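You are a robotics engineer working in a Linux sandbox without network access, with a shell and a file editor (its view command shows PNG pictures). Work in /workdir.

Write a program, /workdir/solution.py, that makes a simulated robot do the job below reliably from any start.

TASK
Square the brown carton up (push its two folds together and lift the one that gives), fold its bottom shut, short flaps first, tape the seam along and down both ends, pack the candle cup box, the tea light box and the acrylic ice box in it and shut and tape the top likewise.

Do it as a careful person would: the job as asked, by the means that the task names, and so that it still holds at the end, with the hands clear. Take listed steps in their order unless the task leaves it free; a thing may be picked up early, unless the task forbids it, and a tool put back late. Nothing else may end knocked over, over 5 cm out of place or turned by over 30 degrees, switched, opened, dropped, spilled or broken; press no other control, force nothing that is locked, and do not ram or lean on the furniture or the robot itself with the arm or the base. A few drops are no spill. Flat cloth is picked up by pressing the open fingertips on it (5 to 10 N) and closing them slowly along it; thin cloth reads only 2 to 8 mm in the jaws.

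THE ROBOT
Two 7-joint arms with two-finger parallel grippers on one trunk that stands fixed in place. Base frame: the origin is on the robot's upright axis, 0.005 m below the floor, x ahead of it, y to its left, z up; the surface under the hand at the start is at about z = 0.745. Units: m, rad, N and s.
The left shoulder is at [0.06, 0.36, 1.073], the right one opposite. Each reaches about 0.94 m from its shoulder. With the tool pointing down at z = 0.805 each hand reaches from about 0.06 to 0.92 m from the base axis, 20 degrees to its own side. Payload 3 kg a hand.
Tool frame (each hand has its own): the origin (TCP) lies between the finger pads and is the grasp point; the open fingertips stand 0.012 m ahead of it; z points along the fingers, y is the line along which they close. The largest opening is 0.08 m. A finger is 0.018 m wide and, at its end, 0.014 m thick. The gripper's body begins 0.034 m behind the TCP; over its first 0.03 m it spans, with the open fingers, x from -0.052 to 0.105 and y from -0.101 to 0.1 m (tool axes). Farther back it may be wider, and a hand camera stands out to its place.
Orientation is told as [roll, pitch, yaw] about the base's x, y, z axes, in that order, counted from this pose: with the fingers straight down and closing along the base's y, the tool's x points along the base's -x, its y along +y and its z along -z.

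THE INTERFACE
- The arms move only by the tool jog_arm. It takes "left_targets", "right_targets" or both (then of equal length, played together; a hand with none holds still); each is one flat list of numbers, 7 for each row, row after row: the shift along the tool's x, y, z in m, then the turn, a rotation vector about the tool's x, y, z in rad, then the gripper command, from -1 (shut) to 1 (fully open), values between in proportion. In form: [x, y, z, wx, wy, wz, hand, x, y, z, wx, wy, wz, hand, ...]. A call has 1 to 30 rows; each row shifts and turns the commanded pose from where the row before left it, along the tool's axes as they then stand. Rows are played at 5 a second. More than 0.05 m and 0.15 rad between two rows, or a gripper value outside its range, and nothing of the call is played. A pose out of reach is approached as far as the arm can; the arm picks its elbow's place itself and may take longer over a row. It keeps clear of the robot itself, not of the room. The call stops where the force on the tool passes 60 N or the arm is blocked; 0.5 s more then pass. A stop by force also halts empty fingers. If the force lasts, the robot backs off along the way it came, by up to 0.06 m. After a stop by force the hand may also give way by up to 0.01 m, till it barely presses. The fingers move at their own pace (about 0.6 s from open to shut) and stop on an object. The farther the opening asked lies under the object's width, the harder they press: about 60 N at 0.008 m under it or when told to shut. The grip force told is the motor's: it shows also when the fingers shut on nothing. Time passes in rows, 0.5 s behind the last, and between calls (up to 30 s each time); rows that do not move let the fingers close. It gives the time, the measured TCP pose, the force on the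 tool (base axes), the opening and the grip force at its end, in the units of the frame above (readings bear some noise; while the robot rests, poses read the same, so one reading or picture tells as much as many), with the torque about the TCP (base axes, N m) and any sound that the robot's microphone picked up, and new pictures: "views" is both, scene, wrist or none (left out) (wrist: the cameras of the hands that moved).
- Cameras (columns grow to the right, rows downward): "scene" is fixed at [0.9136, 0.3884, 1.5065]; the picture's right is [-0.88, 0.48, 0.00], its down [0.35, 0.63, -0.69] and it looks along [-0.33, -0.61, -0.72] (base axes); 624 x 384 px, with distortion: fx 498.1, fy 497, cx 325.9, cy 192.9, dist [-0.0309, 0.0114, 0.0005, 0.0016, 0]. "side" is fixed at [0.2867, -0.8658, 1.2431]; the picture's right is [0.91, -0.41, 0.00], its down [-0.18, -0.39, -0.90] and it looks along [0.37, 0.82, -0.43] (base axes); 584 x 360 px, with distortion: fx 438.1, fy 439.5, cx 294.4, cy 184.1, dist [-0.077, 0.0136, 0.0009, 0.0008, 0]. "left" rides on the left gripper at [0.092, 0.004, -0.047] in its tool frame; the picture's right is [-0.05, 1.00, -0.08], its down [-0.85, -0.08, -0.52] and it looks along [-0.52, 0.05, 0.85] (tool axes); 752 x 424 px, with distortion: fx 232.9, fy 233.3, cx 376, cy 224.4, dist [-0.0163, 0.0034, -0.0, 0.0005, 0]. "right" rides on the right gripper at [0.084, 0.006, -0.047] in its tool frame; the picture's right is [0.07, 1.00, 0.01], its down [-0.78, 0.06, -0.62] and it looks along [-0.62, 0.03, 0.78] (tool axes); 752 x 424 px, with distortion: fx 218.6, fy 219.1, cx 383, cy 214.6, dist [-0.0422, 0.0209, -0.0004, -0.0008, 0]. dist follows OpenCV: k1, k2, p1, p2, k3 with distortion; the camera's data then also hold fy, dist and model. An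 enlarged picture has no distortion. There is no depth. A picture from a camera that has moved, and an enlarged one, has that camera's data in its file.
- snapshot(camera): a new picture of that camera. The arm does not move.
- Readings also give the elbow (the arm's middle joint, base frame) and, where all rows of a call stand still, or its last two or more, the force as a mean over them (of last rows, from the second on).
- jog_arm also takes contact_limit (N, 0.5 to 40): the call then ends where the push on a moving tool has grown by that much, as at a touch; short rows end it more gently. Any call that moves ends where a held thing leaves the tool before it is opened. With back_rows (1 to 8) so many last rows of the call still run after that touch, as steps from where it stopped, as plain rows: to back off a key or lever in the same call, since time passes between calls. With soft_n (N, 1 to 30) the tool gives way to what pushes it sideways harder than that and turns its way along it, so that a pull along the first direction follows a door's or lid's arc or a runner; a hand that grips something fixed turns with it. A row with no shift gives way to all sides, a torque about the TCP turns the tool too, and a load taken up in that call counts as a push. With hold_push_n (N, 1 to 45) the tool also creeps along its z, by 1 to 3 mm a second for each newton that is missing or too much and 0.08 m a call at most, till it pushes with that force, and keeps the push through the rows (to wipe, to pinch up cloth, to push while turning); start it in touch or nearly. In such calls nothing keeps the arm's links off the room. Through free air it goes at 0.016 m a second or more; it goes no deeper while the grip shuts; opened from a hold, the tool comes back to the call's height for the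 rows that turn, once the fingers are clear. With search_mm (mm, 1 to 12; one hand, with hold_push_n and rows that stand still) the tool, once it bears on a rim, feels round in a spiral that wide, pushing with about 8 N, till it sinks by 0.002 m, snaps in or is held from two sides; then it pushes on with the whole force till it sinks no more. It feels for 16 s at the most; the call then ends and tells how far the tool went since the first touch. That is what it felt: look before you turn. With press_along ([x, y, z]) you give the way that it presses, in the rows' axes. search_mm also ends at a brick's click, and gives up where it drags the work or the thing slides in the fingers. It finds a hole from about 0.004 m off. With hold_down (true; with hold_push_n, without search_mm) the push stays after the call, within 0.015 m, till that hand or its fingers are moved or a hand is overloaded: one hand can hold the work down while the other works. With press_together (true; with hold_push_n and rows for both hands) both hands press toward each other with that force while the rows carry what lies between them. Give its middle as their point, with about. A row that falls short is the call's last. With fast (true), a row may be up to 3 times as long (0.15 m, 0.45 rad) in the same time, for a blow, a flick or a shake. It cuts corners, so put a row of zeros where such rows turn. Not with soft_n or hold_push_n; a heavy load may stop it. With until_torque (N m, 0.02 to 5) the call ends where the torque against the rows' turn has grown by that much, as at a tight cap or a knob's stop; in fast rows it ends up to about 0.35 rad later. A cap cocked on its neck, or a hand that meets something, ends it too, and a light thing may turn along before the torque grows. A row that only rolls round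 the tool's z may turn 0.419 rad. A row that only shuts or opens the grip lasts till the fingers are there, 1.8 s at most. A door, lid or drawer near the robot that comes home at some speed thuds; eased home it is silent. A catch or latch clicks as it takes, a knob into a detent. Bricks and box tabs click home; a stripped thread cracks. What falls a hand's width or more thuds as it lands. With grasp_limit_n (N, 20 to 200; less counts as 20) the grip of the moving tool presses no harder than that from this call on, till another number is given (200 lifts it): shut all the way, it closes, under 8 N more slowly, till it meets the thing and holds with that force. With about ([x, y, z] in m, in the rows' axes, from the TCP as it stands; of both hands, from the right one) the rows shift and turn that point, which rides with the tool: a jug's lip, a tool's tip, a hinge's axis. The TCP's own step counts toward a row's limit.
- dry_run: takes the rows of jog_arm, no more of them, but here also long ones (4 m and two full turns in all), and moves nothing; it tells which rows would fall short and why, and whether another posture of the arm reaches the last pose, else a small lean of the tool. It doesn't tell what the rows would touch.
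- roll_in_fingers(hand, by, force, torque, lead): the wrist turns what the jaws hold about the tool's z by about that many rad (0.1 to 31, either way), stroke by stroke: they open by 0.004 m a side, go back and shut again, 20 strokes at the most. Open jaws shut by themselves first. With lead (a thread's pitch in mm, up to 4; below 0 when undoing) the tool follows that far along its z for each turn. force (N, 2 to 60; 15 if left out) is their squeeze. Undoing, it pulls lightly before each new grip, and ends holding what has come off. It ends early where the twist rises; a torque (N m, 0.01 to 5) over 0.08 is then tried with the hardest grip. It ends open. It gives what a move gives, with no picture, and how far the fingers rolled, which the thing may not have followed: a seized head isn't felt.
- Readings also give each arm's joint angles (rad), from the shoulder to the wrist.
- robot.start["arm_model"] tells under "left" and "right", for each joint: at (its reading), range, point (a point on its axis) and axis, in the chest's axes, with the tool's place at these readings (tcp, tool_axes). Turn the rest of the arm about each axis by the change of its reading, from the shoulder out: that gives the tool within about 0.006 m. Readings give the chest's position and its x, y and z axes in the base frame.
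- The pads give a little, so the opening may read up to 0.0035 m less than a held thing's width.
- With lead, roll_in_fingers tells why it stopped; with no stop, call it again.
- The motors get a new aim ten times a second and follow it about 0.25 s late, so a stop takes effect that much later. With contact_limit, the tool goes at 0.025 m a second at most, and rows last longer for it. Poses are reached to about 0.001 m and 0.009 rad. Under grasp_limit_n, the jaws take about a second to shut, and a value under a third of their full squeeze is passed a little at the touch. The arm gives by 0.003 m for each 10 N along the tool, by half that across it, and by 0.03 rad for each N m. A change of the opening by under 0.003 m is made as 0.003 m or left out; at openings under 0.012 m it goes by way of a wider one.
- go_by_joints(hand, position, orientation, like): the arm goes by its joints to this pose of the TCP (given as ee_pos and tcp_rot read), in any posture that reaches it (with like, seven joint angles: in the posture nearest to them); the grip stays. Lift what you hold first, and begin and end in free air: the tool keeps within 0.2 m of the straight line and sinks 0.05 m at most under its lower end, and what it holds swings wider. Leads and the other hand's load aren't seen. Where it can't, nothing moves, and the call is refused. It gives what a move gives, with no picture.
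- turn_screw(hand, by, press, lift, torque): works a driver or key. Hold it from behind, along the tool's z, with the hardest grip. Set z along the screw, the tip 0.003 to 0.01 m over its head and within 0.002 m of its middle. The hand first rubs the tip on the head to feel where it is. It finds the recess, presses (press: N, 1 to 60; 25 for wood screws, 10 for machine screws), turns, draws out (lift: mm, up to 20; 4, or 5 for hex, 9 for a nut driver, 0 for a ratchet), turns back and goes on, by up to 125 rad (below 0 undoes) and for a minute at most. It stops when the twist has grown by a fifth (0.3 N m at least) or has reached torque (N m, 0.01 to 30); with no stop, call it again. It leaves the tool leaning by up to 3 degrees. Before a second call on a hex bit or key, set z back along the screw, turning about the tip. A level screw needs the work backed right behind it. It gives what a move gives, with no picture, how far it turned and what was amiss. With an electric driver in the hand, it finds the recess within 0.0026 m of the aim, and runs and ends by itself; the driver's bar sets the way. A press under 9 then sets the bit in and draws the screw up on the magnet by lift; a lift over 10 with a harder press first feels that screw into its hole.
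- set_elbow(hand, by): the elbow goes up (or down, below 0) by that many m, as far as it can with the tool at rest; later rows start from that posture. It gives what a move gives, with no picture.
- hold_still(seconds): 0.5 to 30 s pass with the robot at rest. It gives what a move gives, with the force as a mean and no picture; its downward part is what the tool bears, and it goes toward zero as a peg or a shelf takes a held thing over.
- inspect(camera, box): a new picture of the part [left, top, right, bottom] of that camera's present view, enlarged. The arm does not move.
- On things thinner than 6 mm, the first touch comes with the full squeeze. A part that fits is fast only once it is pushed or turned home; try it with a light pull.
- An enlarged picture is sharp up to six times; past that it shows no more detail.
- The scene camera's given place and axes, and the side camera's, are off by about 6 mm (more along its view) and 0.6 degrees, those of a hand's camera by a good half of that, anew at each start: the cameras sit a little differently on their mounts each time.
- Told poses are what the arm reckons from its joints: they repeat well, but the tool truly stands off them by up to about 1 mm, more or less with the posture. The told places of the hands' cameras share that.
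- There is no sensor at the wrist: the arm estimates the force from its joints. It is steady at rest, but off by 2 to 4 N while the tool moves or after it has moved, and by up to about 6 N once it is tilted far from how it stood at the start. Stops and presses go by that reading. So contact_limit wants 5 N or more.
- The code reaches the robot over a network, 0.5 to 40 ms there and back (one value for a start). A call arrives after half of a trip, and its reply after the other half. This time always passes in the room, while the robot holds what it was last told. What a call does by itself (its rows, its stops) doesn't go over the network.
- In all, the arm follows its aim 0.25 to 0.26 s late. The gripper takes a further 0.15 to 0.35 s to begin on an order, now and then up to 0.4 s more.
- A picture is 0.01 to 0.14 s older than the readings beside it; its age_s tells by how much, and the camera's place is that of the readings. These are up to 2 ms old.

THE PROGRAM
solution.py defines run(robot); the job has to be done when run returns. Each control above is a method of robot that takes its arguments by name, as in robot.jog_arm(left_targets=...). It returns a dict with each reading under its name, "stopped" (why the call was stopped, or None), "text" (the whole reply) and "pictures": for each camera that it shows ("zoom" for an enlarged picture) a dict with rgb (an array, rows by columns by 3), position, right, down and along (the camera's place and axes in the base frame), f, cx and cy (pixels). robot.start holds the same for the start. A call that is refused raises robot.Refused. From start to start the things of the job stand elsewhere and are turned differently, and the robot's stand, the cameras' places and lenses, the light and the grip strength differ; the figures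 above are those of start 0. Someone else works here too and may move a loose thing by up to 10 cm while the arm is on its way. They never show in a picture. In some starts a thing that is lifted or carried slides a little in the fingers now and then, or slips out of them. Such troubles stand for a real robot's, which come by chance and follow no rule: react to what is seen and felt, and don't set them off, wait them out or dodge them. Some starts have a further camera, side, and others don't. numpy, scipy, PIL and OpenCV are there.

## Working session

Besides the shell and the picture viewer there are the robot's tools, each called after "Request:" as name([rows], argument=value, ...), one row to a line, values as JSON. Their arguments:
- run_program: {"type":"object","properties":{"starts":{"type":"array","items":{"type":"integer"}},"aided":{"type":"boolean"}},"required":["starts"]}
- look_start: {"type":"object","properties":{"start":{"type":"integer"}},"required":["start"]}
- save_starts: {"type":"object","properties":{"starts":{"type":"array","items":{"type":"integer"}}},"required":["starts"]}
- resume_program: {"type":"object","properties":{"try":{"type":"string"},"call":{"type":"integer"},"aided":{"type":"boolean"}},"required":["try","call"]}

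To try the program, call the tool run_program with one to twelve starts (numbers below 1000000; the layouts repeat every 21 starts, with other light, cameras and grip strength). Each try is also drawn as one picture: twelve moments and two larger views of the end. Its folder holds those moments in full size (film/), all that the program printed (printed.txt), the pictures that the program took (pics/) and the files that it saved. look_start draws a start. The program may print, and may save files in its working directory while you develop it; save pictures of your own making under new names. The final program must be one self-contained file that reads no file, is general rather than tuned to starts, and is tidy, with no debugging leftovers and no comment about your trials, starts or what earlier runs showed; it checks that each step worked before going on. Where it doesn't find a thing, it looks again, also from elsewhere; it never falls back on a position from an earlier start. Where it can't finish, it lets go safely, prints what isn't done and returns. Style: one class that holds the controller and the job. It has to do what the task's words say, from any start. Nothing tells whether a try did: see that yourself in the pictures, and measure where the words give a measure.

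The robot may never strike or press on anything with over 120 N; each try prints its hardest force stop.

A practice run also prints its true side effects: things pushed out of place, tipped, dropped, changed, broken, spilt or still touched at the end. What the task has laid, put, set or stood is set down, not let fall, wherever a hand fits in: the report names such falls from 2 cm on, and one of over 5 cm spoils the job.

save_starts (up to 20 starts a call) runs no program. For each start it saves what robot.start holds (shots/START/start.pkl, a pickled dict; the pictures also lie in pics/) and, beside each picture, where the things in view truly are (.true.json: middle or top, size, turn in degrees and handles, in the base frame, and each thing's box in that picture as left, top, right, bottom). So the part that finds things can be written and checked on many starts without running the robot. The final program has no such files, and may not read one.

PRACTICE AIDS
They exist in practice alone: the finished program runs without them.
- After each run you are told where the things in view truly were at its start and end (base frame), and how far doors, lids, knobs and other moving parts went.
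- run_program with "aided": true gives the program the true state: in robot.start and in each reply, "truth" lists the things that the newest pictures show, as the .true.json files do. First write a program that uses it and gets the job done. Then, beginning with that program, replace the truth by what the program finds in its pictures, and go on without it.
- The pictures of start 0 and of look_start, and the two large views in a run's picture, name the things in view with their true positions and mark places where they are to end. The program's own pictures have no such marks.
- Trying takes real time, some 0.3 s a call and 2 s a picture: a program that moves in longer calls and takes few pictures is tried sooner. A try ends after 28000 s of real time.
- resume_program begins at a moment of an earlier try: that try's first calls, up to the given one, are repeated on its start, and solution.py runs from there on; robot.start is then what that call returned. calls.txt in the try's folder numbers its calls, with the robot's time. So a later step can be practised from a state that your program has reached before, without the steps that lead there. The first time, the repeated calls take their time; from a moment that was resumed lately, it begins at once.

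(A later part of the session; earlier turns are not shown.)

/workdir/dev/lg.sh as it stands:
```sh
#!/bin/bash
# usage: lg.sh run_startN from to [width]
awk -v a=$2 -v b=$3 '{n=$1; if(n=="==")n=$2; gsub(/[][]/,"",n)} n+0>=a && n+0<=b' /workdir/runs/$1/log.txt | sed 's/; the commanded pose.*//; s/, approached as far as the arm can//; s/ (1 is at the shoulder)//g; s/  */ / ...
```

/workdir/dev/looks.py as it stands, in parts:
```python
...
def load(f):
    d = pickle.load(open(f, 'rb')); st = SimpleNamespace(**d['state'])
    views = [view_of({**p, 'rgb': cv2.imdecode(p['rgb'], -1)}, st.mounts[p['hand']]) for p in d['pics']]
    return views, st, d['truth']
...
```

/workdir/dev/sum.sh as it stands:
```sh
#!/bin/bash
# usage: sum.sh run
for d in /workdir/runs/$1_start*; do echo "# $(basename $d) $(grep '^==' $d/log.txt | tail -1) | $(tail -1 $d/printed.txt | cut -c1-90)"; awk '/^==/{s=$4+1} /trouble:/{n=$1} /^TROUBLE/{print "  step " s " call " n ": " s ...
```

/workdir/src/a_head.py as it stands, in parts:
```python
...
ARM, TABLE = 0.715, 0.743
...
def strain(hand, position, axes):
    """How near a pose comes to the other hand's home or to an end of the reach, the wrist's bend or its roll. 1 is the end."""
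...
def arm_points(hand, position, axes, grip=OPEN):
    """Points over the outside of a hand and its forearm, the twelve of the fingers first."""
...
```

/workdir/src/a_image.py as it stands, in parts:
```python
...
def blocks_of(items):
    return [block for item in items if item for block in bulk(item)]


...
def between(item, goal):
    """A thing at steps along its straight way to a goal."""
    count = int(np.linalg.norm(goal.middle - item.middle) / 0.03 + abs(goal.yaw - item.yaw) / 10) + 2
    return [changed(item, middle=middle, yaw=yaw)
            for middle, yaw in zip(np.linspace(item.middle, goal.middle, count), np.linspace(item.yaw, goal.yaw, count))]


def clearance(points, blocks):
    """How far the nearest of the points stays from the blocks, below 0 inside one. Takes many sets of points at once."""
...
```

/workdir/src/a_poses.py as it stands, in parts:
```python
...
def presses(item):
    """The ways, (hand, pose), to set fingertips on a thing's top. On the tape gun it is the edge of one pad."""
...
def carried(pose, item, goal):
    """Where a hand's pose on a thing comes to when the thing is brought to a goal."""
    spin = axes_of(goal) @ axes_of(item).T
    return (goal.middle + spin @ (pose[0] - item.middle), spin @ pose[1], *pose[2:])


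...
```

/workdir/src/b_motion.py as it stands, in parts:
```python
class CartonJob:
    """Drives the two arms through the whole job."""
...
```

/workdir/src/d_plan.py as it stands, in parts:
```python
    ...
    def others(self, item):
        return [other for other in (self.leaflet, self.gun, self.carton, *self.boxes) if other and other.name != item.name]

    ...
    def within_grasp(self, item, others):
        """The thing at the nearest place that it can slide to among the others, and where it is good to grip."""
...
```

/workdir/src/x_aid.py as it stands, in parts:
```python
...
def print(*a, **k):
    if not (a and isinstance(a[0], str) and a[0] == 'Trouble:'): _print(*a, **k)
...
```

```bash
cd /workdir && cat src/a_image.py
```

```text
# ---------------------------------------------------------------------- shapes
# A block is four rows: its middle and its three half edges. A line is its two ends.
BLOCK_EDGES = np.array([[np.r_[1, np.roll([end, a, b], axis)] for end in (-1, 1)]
                        for a in (-1, 1) for b in (-1, 1) for axis in range(3)])


def thing(name, middle, yaw=0.0, **more):
    return SimpleNamespace(name=name, middle=np.array(middle, float), yaw=yaw, pitch=0.0, frame=np.eye(3), **more)


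def laid(box, floor):
    """The ways in which a box may lie at its place on a floor of that height."""
    long, wide, high = BOXES[box.name]
    return [changed(box, size=size, middle=np.r_[box.middle[:2], floor + size[2] / 2])
            for size in ((long, wide, high), (long, high, wide))]


def changed(item, **changes):
    return SimpleNamespace(**{**vars(item), **changes})


def near(item, goal, distance, degrees):
    return np.linalg.norm(item.middle - goal.middle) < distance and abs(item.yaw - goal.yaw) < degrees


def carton_blocks(carton):
    """Walls and flaps. A lying carton is placed by its lowest wall, a standing one by its middle."""
    across, tube = (UP, Y) if carton.lying else (Y, UP)
    short = X * cos(carton.angle) + across * sin(carton.angle)
    end = X * sin(carton.angle) - across * cos(carton.angle)
    middle = short * WIDTH / 2 * carton.lying
    walls = [(X * LENGTH / 2, end, short * WIDTH / 2, SHORT_HINGE), (short * WIDTH / 2, across, X * LENGTH / 2, LONG_HINGE)]
    walls += [(-place, -out, along, hinge) for place, out, along, hinge in walls]
    blocks = []
    for (place, out, along, hinge), upper_fold in zip(walls, carton.folds):
        blocks.append([middle + place + out * BOARD / 2, along, tube * hinge, out * BOARD / 2])
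        for way, fold in ((tube, upper_fold), (-tube, carton.lower_fold)):
            flap, board = (way * cos(fold) - out * sin(fold)) * FLAP / 2, (out * cos(fold) + way * sin(fold)) * BOARD / 2
            blocks.append([middle + place + way * hinge + flap + board, along - unit(along) * 0.003, flap, board])
    return blocks


def ring(middle, radius):
    return [[middle + heading(angle) * radius, middle + heading(angle + 15) * radius] for angle in range(0, 360, 15)]


def edges_of(blocks):
    return np.einsum("eki,bij->bekj", BLOCK_EDGES, blocks).reshape(-1, 2, 3)


def axes_of(item):
    return item.frame @ turn(UP, item.yaw) @ turn(Y, item.pitch)


def shape(item):
    """The blocks that a thing fills and the edges by which it is known, in the base frame."""
    if item.name == "tape gun":
        blocks = [[X * -0.0515 - UP * 0.001, X * 0.063, Y * 0.0105, UP * 0.0155],
                  [ROLL_TOP - UP * 0.026, X * 0.05, Y * 0.05, UP * 0.025], [X * 0.155 - Y * 0.03, X * 0.035, Y * 0.025, UP * 0.025]]
        lines = [*edges_of(blocks[:1]), *ring(ROLL_TOP, 0.054), *ring(ROLL_TOP, 0.037)]
    elif item.name == "leaflet":
        foot, half, rise = Y * -0.096 + UP * 0.004, X * 0.21, Y * 0.144 + UP * 0.258
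        blocks = [[foot + rise / 2 + Y * 0.1, half, rise / 2, Y * 0.1]]
        lines = [[foot - half, foot + half], [foot - half, foot - half + rise], [foot + half, foot + half + rise]]
    else:
        blocks = carton_blocks(item) if item.name == "carton" else [[0 * X, *np.diag(item.size) / 2]]
        lines = edges_of(blocks)
    spin = axes_of(item).T
    return np.array(blocks) @ spin + np.outer([1, 0, 0, 0], item.middle), np.array(lines) @ spin + item.middle


def bulk(item):
    """The blocks to keep out of. For the carton, one spans each pair of opposite walls with their flaps."""
    blocks, axes = shape(item)[0], axes_of(item)
    if item.name != "carton":
        return blocks
    pairs = [edges_of(blocks[np.arange(12) // 3 % 2 == long]).reshape(-1, 3) @ axes for long in (0, 1)]
    return [np.r_[[corners.min(axis=0) + corners.max(axis=0)], np.diag(np.ptp(corners, axis=0))] / 2 @ axes.T for corners in pairs]


def blocks_of(items):
    return [block for item in items if item for block in bulk(item)]


def outline(item):
    """Points along the edges of a thing's blocks."""
    lines = edges_of(shape(item)[0])
    return np.concatenate([along_lines(lines, *sampling(lines, 0.029)), lines[::3].reshape(-1, 3)])


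def between(item, goal):
    """A thing at steps along its straight way to a goal."""
    count = int(np.linalg.norm(goal.middle - item.middle) / 0.03 + abs(goal.yaw - item.yaw) / 10) + 2
    return [changed(item, middle=middle, yaw=yaw)
            for middle, yaw in zip(np.linspace(item.middle, goal.middle, count), np.linspace(item.yaw, goal.yaw, count))]


def clearance(points, blocks):
    """How far the nearest of the points stays from the blocks, below 0 inside one. Takes many sets of points at once."""
    least = np.ones(points.shape[:-2])
    for middle, *halves in blocks:
        inverse = np.linalg.inv(halves)
        beyond = (abs((points - middle) @ inverse) - 1) / length(inverse.T)
        least = np.minimum(least, beyond.max(axis=-1).min(axis=-1, initial=1.0))
    return least


def sampling(lines, spacing):
    """Spreads points over lines: for each its line and its share of the way along that."""
    counts = np.round(np.linalg.norm(lines[:, 1] - lines[:, 0], axis=1) / spacing + 0.1).astype(int)
    return np.repeat(np.arange(len(lines)), counts), np.concatenate([(np.arange(n) + 0.5) / max(n, 1) for n in counts])


def along_lines(lines, which, share):
    return lines[which, 0] + (lines[which, 1] - lines[which, 0]) * share[:, None]


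def in_sight(points, eye, blocks):
    seen = np.ones(len(points), bool)
    for middle, *halves in blocks:
        inverse = np.linalg.inv(halves * (1 - 0.0003 / np.linalg.norm(halves, axis=1))[:, None])
        start, way = (points - middle) @ inverse, (eye - points) @ inverse + 1e-9
        low, high = (-1 - start) / way, (1 - start) / way
        seen &= np.minimum(low, high).max(axis=1).clip(0) >= np.maximum(low, high).min(axis=1)
    return seen


# ---------------------------------------------------------------------- pictures

def view_of(picture, mount):
    """A picture made ready for measuring. `mount.error` corrects the place and the axes of its camera."""
    lab = cv2.GaussianBlur(cv2.cvtColor(np.float32(picture["rgb"]) / 255, cv2.COLOR_RGB2Lab), (0, 0), 0.7)
    colour = lab * np.float32([1, 1.5, 1.5])
    edges = edge_field(colour)
    return SimpleNamespace(picture=picture, mount=mount, colour=colour, edges=np.float32(np.dstack([edges.real, edges.imag])),
                           tint=lab[..., 1:] / (lab[..., :1] + 16))


def project(view, points):
    """The pixels at which points show; far outside the picture for those behind the camera."""
    picture, error = view.picture, view.mount.error
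    axes = np.column_stack([picture["right"], picture["down"], picture["along"]])
    local = (points - picture["position"] - axes @ error[:3]) @ (axes @ Rotation.from_rotvec(error[3:]).as_matrix())
    depth = np.maximum(local[..., 2], 1e-6)
    x, y = (local[..., 0] / depth).clip(-2.5, 2.5), (local[..., 1] / depth).clip(-1.6, 1.6)
    k1, k2, p1, p2 = picture.get("dist", np.zeros(5))[:4]
    square = x * x + y * y
    scale = np.maximum(1 + square * (k1 + square * k2), 0.75) + 2 * (p1 * y + p2 * x)
    return np.stack([picture["cx"] + picture["f"] * (x * scale + p2 * square),
                     picture["cy"] + picture.get("fy", picture["f"]) * (y * scale + p1 * square)], axis=-1)


def shows(view, pixels):
    return ((pixels > 3) & (pixels < np.array(view.tint.shape[1::-1]) - 4)).all(axis=-1)


def sample(image, pixels):
    return cv2.remap(image, np.float32(pixels), None, cv2.INTER_LINEAR, borderMode=cv2.BORDER_REPLICATE)


def edge_field(image):
    """Edges as complex numbers: the square of the gradient, summed over the colours."""
    gradient = cv2.Sobel(image, -1, 1, 0, scale=1 / 8) + 1j * cv2.Sobel(image, -1, 0, 1, scale=1 / 8)
    return (gradient ** 2).sum(axis=-1)


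def level_grid(middle, cells, cell=CELL):
    steps = np.arange(-cells, cells + 1) * cell
    return middle + steps[None, :, None] * X + steps[:, None, None] * Y


def level_maps(views, grid, tint=None, contrast=2.5):
    """What the views agree on in a level plane: its edges, and where it has the given tint."""
    edges, paint, count = 0, np.zeros(grid.shape[:2]), 0.5
    for view in views:
        pixels = project(view, grid)
        shown, field = shows(view, pixels), edge_field(sample(view.colour, pixels))
        edges, count = edges + shown * field / (abs(field) + contrast ** 2), count + shown
        if tint is not None:
            off = np.linalg.norm(sample(view.tint, pixels) - tint, axis=-1) / (0.15 + 0.15 * np.hypot(*tint))
            paint += shown * np.exp(-off ** 2)
    return edges / count, cv2.blur(paint / count, (3, 3))


def candidates(views, item, within, yaws):
    """Yields (score, middle, yaw), best first: where within that distance a thing's level edges and its colour show."""
    blocks, lines = shape(item)
    lines = lines[abs(lines[:, 1, 2] - lines[:, 0, 2]) < 0.1 * np.linalg.norm(lines[:, 1] - lines[:, 0], axis=1)]
    which, share = sampling(lines, CELL)
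    points = along_lines(lines, which, share)
    seen = in_sight(points, item.middle + UP * 0.3, blocks)
    offsets, outward = points[seen] - item.middle, np.cross(UP, (lines[:, 1] - lines[:, 0])[which[seen]])
    outward /= np.copysign(np.linalg.norm(outward, axis=1), (outward * offsets).sum(axis=1))[:, None]
    reach, rim = int(within / CELL), int(np.linalg.norm(offsets[:, :2], axis=1).max() / CELL) + 6
    scores = np.zeros((len(yaws), 2 * reach + 1, 2 * reach + 1), np.float32)
    layers = np.round((offsets[:, 2] - offsets[:, 2].max()) / 0.009)
    for part in (layers == layer for layer in np.unique(layers) if np.mean(layers == layer) > 0.05):
        grid = level_grid(item.middle + UP * offsets[part, 2].mean(), reach + rim)
        edges, paint = level_maps(views, grid, TINTS.get(item.name))
        maps = cv2.GaussianBlur(np.float32(np.dstack([edges.real, edges.imag, paint])), (0, 0), 0.8)
        for score, yaw in zip(scores, yaws):
            places, outs = (vectors[part] @ turn(UP, yaw - item.yaw).T for vectors in (offsets, outward))
            doubled = (outs[:, 0] + 1j * outs[:, 1]) ** 2
            pattern = np.zeros((2 * rim + 1, 2 * rim + 1, 3), np.float32)
            for channel, aside, weight in ((0, 0, doubled.real), (1, 0, doubled.imag), (2, -0.01, 1), (2, 0.012, -0.8)):
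                cells = np.round((places + outs * aside) / CELL).astype(int) + rim
                np.add.at(pattern, (cells[:, 1], cells[:, 0], channel), weight)
            score += cv2.matchTemplate(maps, pattern, cv2.TM_CCORR) / len(offsets)
    grid = level_grid(item.middle, reach)
    while scores.max() > 0:
        best = np.unravel_index(scores.argmax(), scores.shape)
        yield float(scores[best]), grid[best[1:]], float(yaws[best[0]])
        scores[:, np.linalg.norm(grid - grid[best[1:]], axis=-1) < rim * CELL / 2] = 0


def edge_profiles(view, pixels, normals, span):
    """For each pixel, how clearly an edge crosses its normal at every half pixel within the span."""
    field = sample(view.edges, pixels[:, None] + normals[:, None] * np.arange(-span, span + 0.1, 0.5)[:, None])
    doubled = np.column_stack([normals[:, 0] ** 2 - normals[:, 1] ** 2, 2 * normals[:, 0] * normals[:, 1]])
    strength = np.float32((field * doubled[:, None]).sum(axis=-1).clip(0))
    return strength / (cv2.dilate(strength, np.ones((1, 9))) + 1.5 ** 2)


def normals_of(pixels, ahead):
    return unit((ahead - pixels)[:, ::-1] * [1, -1] + 1e-12)


def line_support(views, lines, blocks):
    """The share of the lines, as far as they are in sight, that lies on the pictures' edges."""
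    which, share = sampling(lines, 0.006)
    points, found = along_lines(lines, which, share), [np.zeros(15)]
    for view in views:
        pixels = project(view, points)
        normals = normals_of(pixels, project(view, along_lines(lines, which, share + 0.01)))
        seen = shows(view, pixels) & in_sight(points, view.picture["position"], blocks)
        found.append(edge_profiles(view, pixels, normals, 4)[seen, 6:11].max(axis=1))
    return np.concatenate(found).mean()


def seen_fold(views, carton, index):
    """The fold at which the tip and the sides of an upper flap show. Where none shows, it is the one expected."""
    found = [(0.53, carton.folds[index])]
    for fold in range(-60, 76, 2):
        blocks = shape(changed(carton, folds=np.where(np.arange(4) == index, fold, carton.folds)))[0]
        lines = edges_of(blocks[[3 * index + 1]])
        found.append((np.sqrt(line_support(views, lines[6::3], blocks) * line_support(views, lines[1::3], blocks)), fold))
    return max(found)[1]


def adjust(knobs, amounts):
    for (owner, name, step), amount in zip(knobs, amounts):
        setattr(owner, name, getattr(owner, name) + step * amount)


def best_amounts(profiles, slopes, span, blurs):
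    """The knob amounts that bring the most points onto edges; `slopes` tells the pixels that each moves them."""
    rows, amounts = np.arange(len(profiles)), np.zeros(slopes.shape[1])

    def cost(trial, table):
        place = (2 * (slopes @ trial + span)).clip(0, 4 * span - 1e-3)
        low, high = table[rows, place.astype(int)], table[rows, place.astype(int) + 1]
        return trial @ trial - (low + (high - low) * (place % 1)).sum(), 2 * trial - 2 * (high - low) @ slopes

    for blur in blurs:
        blurred = cv2.GaussianBlur(profiles, (0, 1), 2 * blur)
        for knob in np.eye(len(amounts)):
            amounts = min(amounts + knob * np.linspace(-1, 1, 21)[:, None], key=lambda trial: cost(trial, blurred)[0])
        amounts = minimize(cost, amounts, args=(blurred,), jac=True, method="BFGS", options={"maxiter": 80}).x
    return amounts, -cost(amounts, profiles)[0] / len(profiles)


def fit(views, items, knobs, span=16):
    """Turns knobs, (owner, attribute, likely error), till the things' edges lie on the pictures'. Returns the share that do."""
    def outlines():
        return [np.concatenate(parts) for parts in zip(*map(shape, items))]

    def trace(ahead=0.0):
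        points = along_lines(outlines()[1], which, share + ahead)
        return np.concatenate([project(view, points[mask]) for view, mask in zip(views, masks)])

    support = 0.0
    for blurs in ((3, 1.5), (1.2, 0.6)):
        blocks, lines = outlines()
        which, share = sampling(lines, 0.009)
        spots = along_lines(lines, which, share)
        masks = [shows(view, project(view, spots)) & in_sight(spots, view.picture["position"], blocks) for view in views]
        owner = np.repeat(np.arange(len(views)), np.sum(masks, axis=1))
        if len(owner) < 20:
            return 0.0
        pixels = trace()
        normals = normals_of(pixels, trace(0.01))
        profiles = np.concatenate([edge_profiles(views[n], pixels[owner == n], normals[owner == n], span)
                                   for n in np.unique(owner)])
        slopes = []
        for knob in knobs:
            adjust([knob], [0.01])
            slopes.append(((trace() - pixels) * normals).sum(axis=1) * 100)
            adjust([knob], [-0.01])
        amounts, support = best_amounts(profiles, np.column_stack(slopes), span, blurs)
        adjust(knobs, amounts)
    return support


def knobs_of(item, height=0.0):
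    knobs = [(item, "middle", X * 0.008), (item, "middle", Y * 0.008), (item, "middle", UP * height), (item, "yaw", 5.0)]
    if item.name == "carton" and item.angle != FLAT:
        knobs += [(item, "angle", 6.0)] + [(item, "folds", flap * 10) for flap in np.eye(4)[item.folds < 85] if not item.lying]
    return knobs


def locate(views, item, within, yaws, tries=3, height=0.0):
    """Moves a thing to the place that the pictures bear out best. Returns the share of its edges that show there."""
    found = []
    for score, middle, yaw in islice(candidates(views, item, within, yaws), tries):
        trial = changed(item, middle=middle, yaw=yaw)
        support = fit(views, [trial], knobs_of(trial, height))
        found.append((score + 2 * support, support, trial))
    _, support, trial = max(found, key=lambda entry: entry[0], default=(0, 0.0, item))
    vars(item).update(vars(trial))
    return support


def table_edges(views, height, inside):
    """Up to four square-set lines, (outward normal, offset), that show clearly round the points known to be on the table."""
    grid = level_grid(np.r_[inside.mean(axis=0)[:2], height], 230)
    edges = level_maps(views, grid, contrast=5.0)[0]
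    points, edges = grid[abs(edges) > 0.15], edges[abs(edges) > 0.15]
    lines = []
    for angle in np.arange(0, 360, 0.5):
        normal, least = heading(angle), (inside @ heading(angle)).max()
        cells = ((points @ normal - least) / CELL + 1).clip(0, 150).astype(int)
        votes = np.bincount(cells, (edges * np.exp(-2j * np.radians(angle))).real.clip(0) ** 2, 151)[1:-1]
        votes = np.convolve(votes, [-1, -1, 0, 1, 2, 1, 0, -1, -1], "same")
        lines.append((votes.max(), normal, least + (votes.argmax() + 0.5) * CELL))
    best = max((lines[start::180] for start in range(180)), key=lambda four: sum(map(first, four)))
    return [(normal, offset) for votes, normal, offset in best if votes > 100]


def short_of_wall(leaflet, edges):
    """A line, (normal, offset), that keeps the hands off the wall behind the leaflet."""
    back = heading(leaflet.yaw + 90)
    lines = [(-normal, 0.64 - offset) for normal, offset in edges if normal @ back < -0.8]
    return lines[0] if lines else (back, leaflet.middle @ back)
```

```bash
cd /workdir && dev/sum.sh 075; cat dev/sub.py
```

```text
# 075_start10 == 521 step 26 home t=1293 | The carton is packed, shut and taped.
  step 2 call 52: approach < take < clear_away < make_room < make_room_to_open the acrylic ice box has been moved
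# 075_start12 == 212 step 11 make_room_to_tape t=584 | Stopped (a pose was out of reach). Not done: taping the bottom, and all that follows it.
  step 2 call 21: approach < take < clear_away < make_room < make_room_to_open the tea light box has been moved
  step 12 call 265: follow < roll < tape_near_end < tape stopped in row 2 (right hand): the force on the tool passed its limit at 66 N (the readings are from after the stop); the commanded pose is now the measured one
  step 12 call 305: follow < tape a pose was out of reach
  step 12 call 345: follow < tape a pose was out of reach
# 075_start15 == 96 step 3 open_up t=257 | Stopped (a pose was out of reach). Not done: squaring the carton up, and all that follows 
  step 2 call 40: check_load < take < clear_away < make_room < make_room_to_open the tea light box is not in the fingers
  step 4 call 105: follow < slide < clear_away < fetch_gun a pose was out of reach
  step 4 call 119: follow < slide < clear_away < fetch_gun a pose was out of reach
  step 4 call 133: follow < slide < clear_away < fetch_gun a pose was out of reach
# 075_start17 == 516 step 26 home t=1263 | The carton is packed, shut and taped.
  step 17 call 312: follow < move < shift < take < pack stopped in row 4 (left hand): the held thing left the tool; the commanded pose is now the measured one
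  step 18 call 347: approach < take < pack the tea light box has been moved
# 075_start3 == 196 step 11 make_room_to_tape t=526 | Stopped (the carton is not to be seen). Not done: taping the bottom, and all that follows 
  step 12 call 248: feel < tape_near_end < tape the roller does not meet the carton
# 075_start6 == 79 step 3 open_up t=209 | Stopped (the tape gun cannot be got at). Not done: squaring the carton up, and all that fo
  step 4 call 83: slide < clear_away < fetch_gun the tape gun cannot be got at
  step 4 call 92: slide < clear_away < fetch_gun the tape gun cannot be got at
  step 4 call 101: slide < clear_away < fetch_gun the tape gun cannot be got at
# 075_start7 == 97 step 3 open_up t=258 | Stopped (the tape gun cannot be got at). Not done: squaring the carton up, and all that fo
  step 2 call 23: follow < move < shift < take < clear_away < make_room < make_room_to_open stopped in row 4 (left hand): the held thing left the tool; the commanded pose is now the measured one
  step 4 call 101: slide < clear_away < fetch_gun the tape gun cannot be got at
  step 4 call 111: slide < clear_away < fetch_gun the tape gun cannot be got at
  step 4 call 120: slide < clear_away < fetch_gun the tape gun cannot be got at
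# 075_start8 == 81 step 3 open_up t=220 | Stopped (the tape gun cannot be got at). Not done: squaring the carton up, and all that fo
  step 4 call 85: slide < clear_away < fetch_gun the tape gun cannot be got at
  step 4 call 94: slide < clear_away < fetch_gun the tape gun cannot be got at
  step 4 call 103: slide < clear_away < fetch_gun the tape gun cannot be got at
# 075_start9 == 78 step 3 open_up t=206 | Stopped (the tape gun cannot be got at). Not done: squaring the carton up, and all that fo
  step 4 call 82: slide < clear_away < fetch_gun the tape gun cannot be got at
  step 4 call 91: slide < clear_away < fetch_gun the tape gun cannot be got at
  step 4 call 100: slide < clear_away < fetch_gun the tape gun cannot be got at
def sub(f,*pairs):
    f='/workdir/'+f; s=open(f).read()
    if isinstance(pairs[0],str): pairs=[pairs]
    for a,b in pairs:
        assert a in s,(f,a); s=s.replace(a,b)
    open(f,'w').write(s)
def cut(f,a,b,new):
    f='/workdir/'+f; s=open(f).read(); i=s.index(a); k=s.index(b,i) if b else len(s)
    open(f,'w').write(s[:i]+new+s[k:])
```

```bash
cd /workdir && cat > tmp/gs.py <<'E'
import sys,pickle,glob
exec(''.join(open(f).read() for f in sorted(glob.glob('src/[a-w]_*.py'))))
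np.set_printoptions(precision=3,suppress=True,linewidth=200)
for r,c in (('075_start6',79),('075_start7',97),('075_start8',81),('075_start9',78),('075_start15',96),('075_start10',0),('075_start12',0)):
    fs=glob.glob('runs/%s/state_%s.pkl'%(r,c or '*'))
    for f in fs:
        st=pickle.load(open(f,'rb'))
        if st['done']==3: break
    j=CartonJob.__new__(CartonJob); j.__dict__.update(st)
    item=j.gun; goal=j.within_grasp(item,j.others(item)); steps=between(item,goal)
    print(r,'gun',item.middle,round(item.yaw),'goal',goal.middle,'carton',j.carton.middle,round(j.carton.yaw),'leaf',j.leaflet.middle,round(j.leaflet.yaw))
    for hand,pose in presses(item):
        P=[carried(pose,item,s) for s in steps]
        print('   reach',np.array([ARM*(1-strain(hand,*p[:2])) for p in P]).min(),{o.name[:6]:round(float(min(clearance(arm_points(hand,*p),blocks_of([o])) for p in P)),3) for o in j.others(item)})
E
python3 tmp/gs.py; dev/lg.sh 075_start15 30 135 250
```

```text
075_start6 gun [ 0.935 -0.44   0.762] 85 goal [ 0.815 -0.4    0.762] carton [ 0.62  -0.119  0.736] -106 leaf [0.9   0.114 0.733] -67
   reach 0.07257214456204246 {'leafle': 0.15, 'carton': -0.029, 'candle': 0.213, 'tea li': 0.058, 'acryli': 0.246}
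   reach 0.08676688322589361 {'leafle': 0.158, 'carton': -0.037, 'candle': 0.232, 'tea li': 0.049, 'acryli': 0.248}
   reach 0.0814952945950062 {'leafle': 0.159, 'carton': -0.032, 'candle': 0.255, 'tea li': 0.041, 'acryli': 0.264}
075_start7 gun [ 0.942 -0.626  0.776] 62 goal [ 0.782 -0.586  0.776] carton [ 0.645 -0.247  0.75 ] -67 leaf [ 1.107 -0.155  0.747] -60
   reach 0.01820402966528957 {'leafle': 0.226, 'carton': -0.021, 'candle': 0.435, 'tea li': 0.154, 'acryli': 0.216}
   reach 0.03338323057811334 {'leafle': 0.235, 'carton': -0.036, 'candle': 0.437, 'tea li': 0.161, 'acryli': 0.214}
   reach 0.044102208207994244 {'leafle': 0.244, 'carton': -0.025, 'candle': 0.438, 'tea li': 0.147, 'acryli': 0.215}
075_start8 gun [ 1.018 -0.36   0.764] 85 goal [ 0.828 -0.43   0.764] carton [ 0.609 -0.139  0.738] -54 leaf [0.951 0.089 0.735] -39
   reach -0.01210560262218049 {'leafle': 0.164, 'carton': -0.022, 'candle': 0.358, 'tea li': 0.094, 'acryli': 0.294}
   reach 0.0028227860534415328 {'leafle': 0.172, 'carton': -0.037, 'candle': 0.365, 'tea li': 0.091, 'acryli': 0.292}
   reach 0.013315844489491326 {'leafle': 0.181, 'carton': -0.026, 'candle': 0.368, 'tea li': 0.08, 'acryli': 0.289}
075_start9 gun [ 0.97  -0.526  0.764] 86 goal [ 0.81  -0.536  0.764] carton [ 0.606 -0.224  0.739] -59 leaf [0.934 0.011 0.735] -42
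   reach 0.034868281726051074 {'leafle': 0.227, 'carton': -0.017, 'candle': 0.063, 'tea li': 0.318, 'acryli': 0.211}
   reach 0.04948162453594596 {'leafle': 0.235, 'carton': -0.033, 'candle': 0.065, 'tea li': 0.331, 'acryli': 0.221}
   reach 0.05955101737049565 {'leafle': 0.242, 'carton': -0.021, 'candle': 0.061, 'tea li': 0.339, 'acryli': 0.213}
075_start15 gun [ 0.941 -0.507  0.773] 6 goal [ 0.801 -0.437  0.773] carton [ 0.575 -0.14   0.747] -49 leaf [0.999 0.026 0.744] -52
   reach -0.028401044384255114 {'leafle': 0.196, 'carton': 0.014, 'candle': 0.054, 'tea li': 0.31, 'acryli': 0.166}
   reach -0.013042408789793609 {'leafle': 0.204, 'carton': 0.008, 'candle': 0.052, 'tea li': 0.307, 'acryli': 0.158}
   reach -0.0020528027671323865 {'leafle': 0.213, 'carton': 0.007, 'candle': 0.051, 'tea li': 0.315, 'acryli': 0.16}
075_start10 gun [ 0.921 -0.046  0.76 ] 66 goal [ 0.761 -0.066  0.76 ] carton [0.578 0.101 0.735] 123 leaf [0.925 0.389 0.731] -19
   reach -0.022639152898543582 {'leafle': 0.229, 'carton': 0.007, 'candle': 0.298, 'tea li': 0.361, 'acryli': 0.243}
   reach -0.0077749940245628885 {'leafle': 0.238, 'carton': 0.007, 'candle': 0.301, 'tea li': 0.361, 'acryli': 0.241}
   reach 0.0026639574524066393 {'leafle': 0.246, 'carton': 0.003, 'candle': 0.308, 'tea li': 0.369, 'acryli': 0.251}
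075_start12 gun [ 0.91  -0.506  0.773] 69 goal [ 0.78  -0.496  0.773] carton [ 0.651 -0.108  0.748] -104 leaf [1.017 0.043 0.744] -66
   reach 0.0752853314703111 {'leafle': 0.197, 'carton': 0.021, 'candle': 0.129, 'tea li': 0.257, 'acryli': 0.342}
   reach 0.08996342692998519 {'leafle': 0.207, 'carton': 0.02, 'candle': 0.144, 'tea li': 0.263, 'acryli': 0.344}
   reach 0.07808974750289774 {'leafle': 0.216, 'carton': 0.02, 'candle': 0.147, 'tea li': 0.276, 'acryli': 0.351}
32 found: tea light box off [-1. 1. -0.] yaw 0.3 support 0.88
34 approach: tea light box off [-1. 1. -0.] yaw 0.3 | there off [-0. 0. -0.] yaw 0.1 | gain 0.01 support 0.60
 [36] ['heard: crack']
40 trouble: L[-1.5 0.8 -0.1] R[ 0. -0.3 -2.2] | th 2.0 mid [ 0.73 -0.337 0.75 ] yaw -29.9
45 found: carton off [ 2. -0. -1.] yaw 0.3 ang 2.0 support 0.49
45 work: [ 0.592 -0.08 0. ] {True: 0, False: -90} []
48 found: tea light box off [-2. 3. 2.] yaw 0.7 support 0.76
50 approach: tea light box off [-2. 3. 2.] yaw 0.7 | there off [1. 2. 2.] yaw 0.6 | gain -0.00 support 0.45
56 load: tea light box off [-1. -0. -3.] yaw -0.4 pitch -0.2 shift [-3.9 -0. 4.9] support 0.44 gap 0.0361 17 N
60 lowered: [ 0.0003 0.0002 -0.0011] L[-2.5 0.5 0.8] R[-0.5 -0.6 -0.4] | th 88.9 mid [ 0.679 -0.308 0.802] yaw -30.0
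== 63 step 2 make_room_to_open t=181
66 found: carton off [ 1. -2. -1.] yaw -0.4 ang 2.0 support 0.52
68 approach: carton off [ 1. -2. -1.] yaw -0.4 ang 2.0 | there off [-0. 2. -1.] yaw 0.0 ang 2.0 | gain -0.00 support 0.37
 [70] ['stopped in row 6 (right hand']
73 slid: L[-1.9 0.4 0.4] R[ 3.9 -1.1 14. ] | th 2.0 mid [ 0.62 -0.192 0.75 ] yaw -49.1
76 found: carton off [ 1. 0. -1.] yaw 0.0 ang 2.0 support 0.45
78 approach: carton off [ 0. 0. -1.] yaw -0.0 ang 2.0 | there off [ 2. 0. -1.] yaw -0.6 ang 2.0 | gain 0.00 support 0.31
84 pressed: L[-18.3 15.6 7.5] R[ 13.5 -16.6 -1.3] | th 2.0 mid [ 0.621 -0.194 0.75 ] yaw -49.2
87 6: L[-18.6 16. 7.8] R[ 13.7 -16.7 0.8] | th 6.4 mid [ 0.62 -0.194 0.755] yaw -49.2
90 opened: L[-5.9 1.5 -0.3] R[ 5.3 -4. 0.3] | th 86.9 mid [ 0.581 -0.148 0.819] yaw -49.0
96 found: carton off [ 0. -1. -1.] yaw -0.1 ang 29.6 support 0.53
== 96 step 3 open_up t=257
98 found: tape gun off [ 1. -0. -0.] yaw -0.2 support 0.92
100 approach: tape gun off [ 1. -0. -0.] yaw -0.2 | there off [-2. -2. -0.] yaw 0.3 | gain -0.00 support 0.69
 [102] ['stopped in row 5 (right hand']
 [103] ['right hand out of reach: row 2 (row 2: the arm is stretched; short by 0.0 m and 0.0 rad)'] [-0.2 1.5 0.2 0.5 -0.3 0.5 -1.5]
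105 trouble: L[-2.4 0.5 0.9] R[-2.3 -0.8 5.5] | th 28.2 mid [ 0.614 -0.184 0.78 ] yaw -48.9
110 found: carton off [-0. -0. -1.] yaw -0.1 ang 29.1 support 0.51
112 found: tape gun off [ 1. -0. -0.] yaw -0.2 support 0.92
114 approach: tape gun off [ 1. -0. -0.] yaw -0.2 | there off [-2. -2. -0.] yaw 0.2 | gain 0.00 support 0.72
 [116] ['stopped in row 4 (right hand']
 [117] ['right hand out of reach: row 2 (row 2: the arm is stretched; short by 0.0 m and 0.0 rad)'] [-0.2 1.5 0.2 0.5 -0.3 0.5 -1.5]
119 trouble: L[-4.2 -0.9 2.3] R[-5. -0.4 6.3] | th 28.2 mid [ 0.614 -0.184 0.78 ] yaw -49.0
124 found: carton off [ 0. -1. -1.] yaw -0.1 ang 29.7 support 0.52
126 found: tape gun off [ 1. 1. -0.] yaw -0.2 support 0.92
128 approach: tape gun off [ 1. 1. -0.] yaw -0.2 | there off [-2. -1. -0.] yaw 0.2 | gain -0.00 support 0.73
 [130] ['right hand out of reach: row 6 (row 6: the arm is stretched; short by 0.004 m and 0.0 rad)', 'stopped in row 6 (right hand'] [-0.1 1.6 0.1 0.4 -0.1 0.5 -1.6]
 [131] ['right hand out of reach: row 1 (row 1: the arm is stretched; short by 0.0 m and 0.0 rad)'] [-0.1 1.6 0.1 0.4 -0.1 0.5 -1.6]
133 trouble: L[-1.2 0.1 2. ] R[-5.2 2. 6. ] | th 28.2 mid [ 0.614 -0.184 0.78 ] yaw -49.0
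```

```bash
cd /workdir && ls runs/075_start15 | head -50; sed -n 34,41p runs/075_start15/calls.txt | cut -c1-400; cat runs/075_start15/printed.txt | tail -5 | cut -c1-400; grep -h "load: tea" runs/07[2-5]*/log.txt | sed 's/.*support//' | sort | uniq -c | sort -k5 | awk '{print $4,$5}' | tr '\n' ';'; echo; grep -l crack runs/*/log.txt
```

```text
calls.txt
film
film.png
log.txt
look_100.pkl
look_110.pkl
look_112.pkl
look_114.pkl
look_124.pkl
look_126.pkl
look_128.pkl
look_14.pkl
look_16.pkl
look_22.pkl
look_32.pkl
look_34.pkl
look_45.pkl
look_48.pkl
look_50.pkl
look_56.pkl
look_66.pkl
look_68.pkl
look_76.pkl
look_78.pkl
look_96.pkl
look_98.pkl
pics
printed.txt
solution.py
state_12.pkl
state_63.pkl
state_96.pkl
34 118.4 s jog_arm
35 121.2 s jog_arm
36 123.3 s jog_arm
37 124.5 s jog_arm
38 125.8 s jog_arm
39 125.8 s snapshot
40 125.9 s snapshot
41 127.6 s jog_arm
Stopped (a pose was out of reach). Not done: squaring the carton up, and all that follows it.
0.0378 16;0.0408 16;0.0383 16;0.0403 16;0.0403 16;0.0410 16;0.0409 16;0.0409 16;0.0361 17;0.0411 17;0.0409 17;0.0412 18;0.0411 18;0.0410 18;0.0415 19;0.0415 19;0.0412 19;0.0415 19;0.0415 19;0.0412 19;0.0415 19;0.0410 19;0.0413 20;0.0406 20;0.0409 20;0.0409 21;0.0411 21;0.0416 21;
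runs/061_start14/log.txt
runs/062_start14/log.txt
runs/075_start15/log.txt
```

```bash
cd /workdir && for b in candle acrylic; do echo $b; grep -h "load: $b" runs/07[2-5]*/log.txt | sed 's/.*support//' | sort -k3 | awk '{print $3,$4}' | tr '\n' ';'; echo; done; grep -H "load: tea" runs/0[67]*/log.txt | sed 's/:.*support//; s/runs.//; s/.log.txt//' | awk '{print $1,$4,$5}' | tr '\n' ';'; echo; grep -B3 -A3 crack runs/061_start14/log.txt runs/062_start14/log.txt | cut -c1-200; python3 -c "
import json,glob
f=glob.glob('shots/15/pics/*scene*.true.json')
print(f)
t=json.load(open(f[0]))
t=t['things'] if isinstance(t,dict) else t
for x in t:
    if 'box' in x['name']: print(x)
"
```

```text
candle
0.0505 14;0.0506 15;0.0507 11;0.0507 12;0.0507 16;0.0508 10;0.0508 14;0.0508 14;0.0508 15;0.0508 16;0.0509 10;0.0509 11;0.0509 14;0.0509 16;0.0510 12;0.0510 17;0.0511 13;0.0513 10;0.0513 10;0.0513 18;0.0513 18;0.0513 18;0.0513 19;0.0514 12;0.0514 12;0.0515 10;0.0516 10;0.0516 10;
acrylic
0.0489 16;0.0490 17;0.0490 18;0.0490 18;0.0490 20;0.0491 16;0.0491 18;0.0491 18;0.0492 16;0.0492 16;0.0493 19;0.0493 19;0.0493 20;0.0493 20;0.0493 21;0.0493 21;0.0494 18;0.0494 19;0.0495 21;0.0495 21;0.0496 18;0.0497 20;0.0499 13;
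061_start10 0.0418 ;061_start10 0.0418 ;061_start10 0.0418 ;061_start2 0.0407 ;061_start4 0.0418 ;065_start1 0.0409 21;065_start10 0.0418 14;065_start13 0.0413 18;065_start4 0.0416 19;068_start1 0.0409 21;068_start13 0.0415 18;068_start14 0.0405 16;068_start2 0.0410 18;068_start4 0.0416 19;070_start1 0.0409 21;070_start10 0.0412 19;070_start13 0.0415 18;070_start14 0.0405 16;070_start4 0.0416 19;072_start13 0.0411 18;074_start1 0.0409 20;074_start1 0.0406 20;074_start10 0.0415 19;074_start10 0.0415 19;074_start14 0.0403 16;074_start14 0.0403 16;074_start18 0.0383 16;074_start18 0.0378 16;074_start2 0.0410 18;074_start2 0.0410 19;074_start2 0.0409 17;074_start3 0.0411 21;074_start5 0.0412 18;074_start5 0.0412 19;074_start7 0.0409 16;074_start9 0.0413 20;075_start10 0.0415 19;075_start10 0.0415 19;075_start12 0.0416 21;075_start15 0.0361 17;075_start17 0.0411 17;075_start17 0.0408 16;075_start3 0.0409 21;075_start6 0.0410 16;075_start7 0.0409 16;075_start8 0.0412 19;075_start9 0.0415 19;
runs/061_start14/log.txt-12 work: [0.48  0.064 0.   ] {True: 10, False: -90} [0.47 0.08]
runs/061_start14/log.txt-14 found: candle cup box off [-0. -1. -0.] yaw 0.6 support 0.80
runs/061_start14/log.txt-16 approach: candle cup box off [-0. -1. -0.] yaw 0.6 | there off [-1. -2. -0.] yaw 0.5 | gain -0.00 support 0.51
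runs/061_start14/log.txt:  [20] ['heard: crack']
runs/061_start14/log.txt-23 trouble:  L[ 2.6  0.2 -1.6] R[ 0.1  0.4 -1.1] | th 2.0  mid [ 0.424 -0.158  0.749] yaw -120.5 T [ 0.86 -0.51 -0.  ]
runs/061_start14/log.txt-TROUBLE require:57 < check_load:1030 < take:1023 < clear_away:1072 < make_room:1081 < make_room_to_open:1086 the candle cup box is not in the fingers
--
runs/062_start14/log.txt-0.047 gap 0.0494 force 13.5 [ 1.2 -0.2  0.7] [0.002, -0.386, -1.934] [0.4516 0.088  0.7814]
runs/062_start14/log.txt-    gap 0.0494 force 13.6 [1.1 0.3 1. ] [0.002, -0.386, -1.934] [0.4515 0.088  0.7814]
runs/062_start14/log.txt-0.044 gap 0.0477 force 15.8 [ 1.2 -0.2  0.5] [0.002, -0.386, -1.934] [0.4516 0.0875 0.7815]
runs/062_start14/log.txt:  [27] ['heard: crack']
runs/062_start14/log.txt-    gap 0.0467 force 15.8 [ 1.2 -0.5  0. ] [0.002, -0.386, -1.927] [0.4516 0.0874 0.7815]
runs/062_start14/log.txt-0.03 gap 0.0465 force 16.4 [ 0.8 -0.8  1.3] [0.003, -0.384, -1.927] [0.4512 0.0878 0.7816]
runs/062_start14/log.txt-    gap 0.0462 force 15.9 [ 0.  -0.5  2. ] [0.003, -0.384, -1.927] [0.4512 0.0878 0.7816]
['shots/15/pics/000_scene.true.json']
{'name': 'candle cup box', 'centre': [0.533, -0.148, 0.765], 'size': [0.115, 0.052, 0.042], 'yaw': 15.0, 'tilt': 0, 'foot_top_z': [0.744, 0.786], 'box': [233, 179, 282, 209]}
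{'name': 'tea light box', 'centre': [0.604, 0.04, 0.763], 'size': [0.12, 0.042, 0.038], 'yaw': -58.0, 'tilt': 0, 'foot_top_z': [0.744, 0.782], 'box': [280, 131, 312, 169]}
{'name': 'acrylic ice box', 'centre': [0.772, -0.041, 0.764], 'size': [0.075, 0.05, 0.04], 'yaw': 49.0, 'tilt': 0, 'foot_top_z': [0.744, 0.784], 'box': [339, 157, 374, 190]}
```

```bash
cd /workdir && dev/lg.sh 075_start3 196 250 200 | grep -v "^ \[" | cut -c1-170
```

```text
196 found: tape gun off [-0. -2. 1.] yaw -0.2 support 0.90
== 196 step 11 make_room_to_tape t=526
199 approach: carton off [0. 1. 1.] yaw -0.3 ang 89.8 | there off [1. 1. 1.] yaw -0.1 ang 88.9 | gain -0.01 support 0.51
203 holding: L[ 0.6 -1.9 13.8] R[ 1.6 -1.3 1.3] | th 89.5 bb=89 fb=90 lb=90 rb=90 mid [ 0.563 -0.016 0.854] yaw 179.9
207 held: 0.4142 L[ 2. -0.5 13.8] R[ 0.1 -0.2 -0.1] | th 89.5 bb=89 fb=90 lb=90 rb=90 mid [ 0.563 -0.015 0.854] yaw 179.8
209 found: tape gun at [ 0.796 -0.364 0.765] 6.8 support 0.89
211 approach: tape gun off [-0. -2. 1.] yaw -0.2 | there off [ 0. -1. 1.] yaw -0.4 | gain 0.00 support 0.68
217 load: tape gun off [ 2. -1. 13.] yaw -0.3 pitch 2.0 shift [-0.3 -0. 1.1] support 0.20 gap 0.0220 21 N
220 roll: [ 0.118 0.007 10. ] [0.1185 0.0065] R[-0.3 -2.3 -3.9] L[ 0.3 -1.1 12.6]
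221 roll: [ 0.1033 0.007 10. ] [0.1073 0.0057] R[ 2.9 -2.3 -4.9] L[-1. -0.6 13. ]
222 roll: [ 0.1021 0.048 10. ] [0.1036 0.048 ] R[ 1.5 -1.8 -4.7] L[-0.4 -0.6 12.7]
223 roll: [ 0.0893 0.069 10. ] [0.0895 0.0696] R[ 0.8 -3.5 -5.8] L[-0.4 -0.7 12.6]
224 roll: [ 0.0873 0.0624 10. ] [0.0873 0.0627] R[-0.3 -2.6 -6.2] L[-0.4 -0.7 12.6]
225 roll: [ 0.0873 0.0611 10. ] [0.0872 0.0612] R[-0.8 -2.4 -5.8] L[-0.3 -0.7 12.6]
226 roll: [ 0.0873 0.0597 10. ] [0.0876 0.0598] R[-0.8 -2.4 -6. ] L[-0.2 -0.6 12.5]
227 roll: [ 0.0873 0.0584 10. ] [0.0874 0.0586] R[-0.6 -2.2 -6.2] L[-0.4 -0.7 12.6]
228 roll: [ 0.0873 0.057 10. ] [0.0872 0.0573] R[-0.2 -2. -5.6] L[-0.3 -0.7 12.5]
229 roll: [ 0.0873 0.0557 10. ] [0.0863 0.0571] R[ 0.5 -2.4 -1.7] L[-0.1 -0.8 12.4]
230 roll: [-0.005 0.0555 10. ] [0.0002 0.0595] R[ 5.8 -3.7 6.5] L[-2.8 -0.2 12.4]
234 roll: [ -0.085 0.0542 -45. ] [-0.0842 0.0548] R[ 0.4 -1.5 -4.7] L[ 1. -1. -0.3]
239 holding: L[-0.7 -1. 7.2] R[ 1.2 -1.3 -4. ] | th 89.8 bb=52 fb=90 lb=90 rb=90 mid [ 0.518 -0.035 0.854] yaw -173.7
240 roll: [ -0.117 0.041 -65. ] [-0.1168 0.0418] R[-0.7 -2.7 -6.2] L[ 0.8 -0.5 6.9]
241 roll: [ -0.1061 0.041 -65. ] [-0.1063 0.0422] R[-0.6 -2.2 -5.6] L[ 0.9 -0.7 6.9]
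242 roll: [ -0.1036 0.041 -65. ] [-0.1033 0.0416] R[-1.3 -2.1 -5.8] L[ 0.9 -0.8 6.9]
243 roll: [ -0.1012 0.041 -65. ] [-0.1014 0.0423] R[-1.5 -1.9 -5.9] L[ 1. -0.7 6.8]
244 roll: [ -0.0988 0.041 -65. ] [-0.0986 0.0421] R[-1. -2.1 -5.5] L[ 1. -0.7 6.8]
245 roll: [ -0.0963 0.041 -65. ] [-0.0967 0.0414] R[-1.4 -2.6 -4.7] L[ 1. -0.7 6.8]
246 roll: [ -0.0939 0.041 -65. ] [-0.0935 0.0419] R[-1. -2.2 -5.6] L[ 1. -0.7 6.8]
248 trouble: L[ 1. -0.7 6.8] R[-1. -2.2 -5.6] | th 87.6 bb=52 fb=90 lb=90 rb=90 mid [ 0.518 -0.04 0.854] yaw -170.2
```

```bash
cd /workdir && dev/lg.sh 075_start12 236 266 200 | cut -c1-170;  dev/lg.sh 075_start17 0 600 200 | grep -B2 -A2 "passed its limit" | cut -c1-200
```

```text
236 roll: [ 0.118 0.007 10. ] [0.118 0.0064] R[-0.3 -1. -8.6] L[ 1.6 -1.5 13.8]
237 roll: [ 0.1033 0.007 10. ] [0.1084 0.0068] R[ 4.5 -0.9 -7. ] L[-0.9 -0.8 13.8]
238 roll: [ 0.1032 0.048 10. ] [0.1068 0.0483] R[ 1.9 -2. -8.3] L[-0.8 -0.7 13.9]
239 roll: [ 0.0904 0.069 10. ] [0.0902 0.0688] R[-1.5 -1.3 -6.5] L[-0.5 -1.2 13.6]
240 roll: [ 0.0884 0.0624 10. ] [0.0881 0.0626] R[-0.2 0.1 -6.2] L[-0.6 -1. 13.6]
241 roll: [ 0.0884 0.0611 10. ] [0.0874 0.0623] R[ 0.1 0. -4.3] L[-0.5 -1.1 13.6]
242 roll: [ 0.0884 0.0597 10. ] [0.0868 0.0619] R[ 1.2 -0.7 -1. ] L[-0.2 -1.5 13.2]
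243 roll: [-0.005 0.0602 10. ] [-0.0063 0.0617] R[ 0.4 -0.6 -4. ] L[-0.3 -1.2 13.2]
247 roll: [ -0.085 0.059 -45. ] [-0.0815 0.063 ] R[ 1.5 0.3 -0.7] L[ 0.2 -0.1 0.3]
252 holding: L[-3.3 2.3 9. ] R[ 0.2 0.4 -0.8] | th 88.5 bb=90 fb=83 lb=90 rb=90 mid [ 0.588 -0.021 0.863] yaw 179.6
253 roll: [ -0.117 0.041 -65. ] [-0.1163 0.0419] R[-0.5 0. -7.6] L[-2. 0.9 8.9]
254 roll: [ -0.1061 0.041 -65. ] [-0.109 0.0418] R[-10.3 -1.4 -2.2] L[ 6. -1.4 5.9]
255 roll: [ -0.1066 0.005 -65. ] [-0.1056 0.0153] R[-10.8 -0.7 1.9] L[ 6.2 -1.1 7.2]
256 roll: [ -0.1066 0.005 -54. ] [-0.1049 0.0143] R[-10.9 -0.2 3.4] L[6.8 0.5 7.5]
257 roll: [ -0.1066 0.005 -48. ] [-0.1039 0.0148] R[-11.3 -1.7 6.3] L[6.7 0.4 7.5]
258 roll: [ -0.1066 0.005 -42. ] [-0.1025 0.0171] R[-13.7 -1.3 10.9] L[5.9 2. 6.2]
259 roll: [ -0.1066 0.005 -36. ] [-0.0998 0.02 ] R[-15.5 -2.7 17.4] L[5.7 0.5 6.1]
260 roll: [ -0.1066 0.005 -30. ] [-0.0965 0.0224] R[-15.1 -2.9 24.3] L[7.1 1.4 7.3]
261 roll: [ -0.1066 0.005 -24. ] [-0.0953 0.0253] R[-21.8 -3.9 33.3] L[10.4 1.5 5.6]
262 roll: [ -0.1066 0.005 -18. ] [-0.0955 0.0281] R[-29.7 -12.9 44.8] L[19.1 9. 4.5]
 [263] ['stopped in row 2 (right hand): the force on the tool passed its limit at 66 N (the readings are from after the stop)
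265 trouble: L[-1.6 1. 6.3] R[ 0.8 1.1 -7.8] | th 87.1 bb=90 fb=51 lb=90 rb=90 mid [ 0.656 -0.01 0.863] yaw -175.2
34 approach: tea light box off [-1. 1. -0.] yaw 0.5 | there off [-2. 0. -0.] yaw 0.4 | gain 0.00 support 0.87
40 load: tea light box off [-1. 1. 1.] yaw -0.5 pitch 0.8 shift [-0.4 -0. -1.1] support 0.61 gap 0.0411 17 N
 [42] ['stopped in row 3 (right hand): the force on the tool passed its limit at 60 N (the readings are from after the stop)
44 lowered: [ 0.0001 -0.0005 0.0012] L[ 0.2 -1.5 1. ] R[-0.9 1.2 1.2] | th 2.0 mid [ 0.478 -0.197 0.737] yaw -156.3
50 found: acrylic ice box off [-1. 1. -0.] yaw 0.6 support 0.86
```

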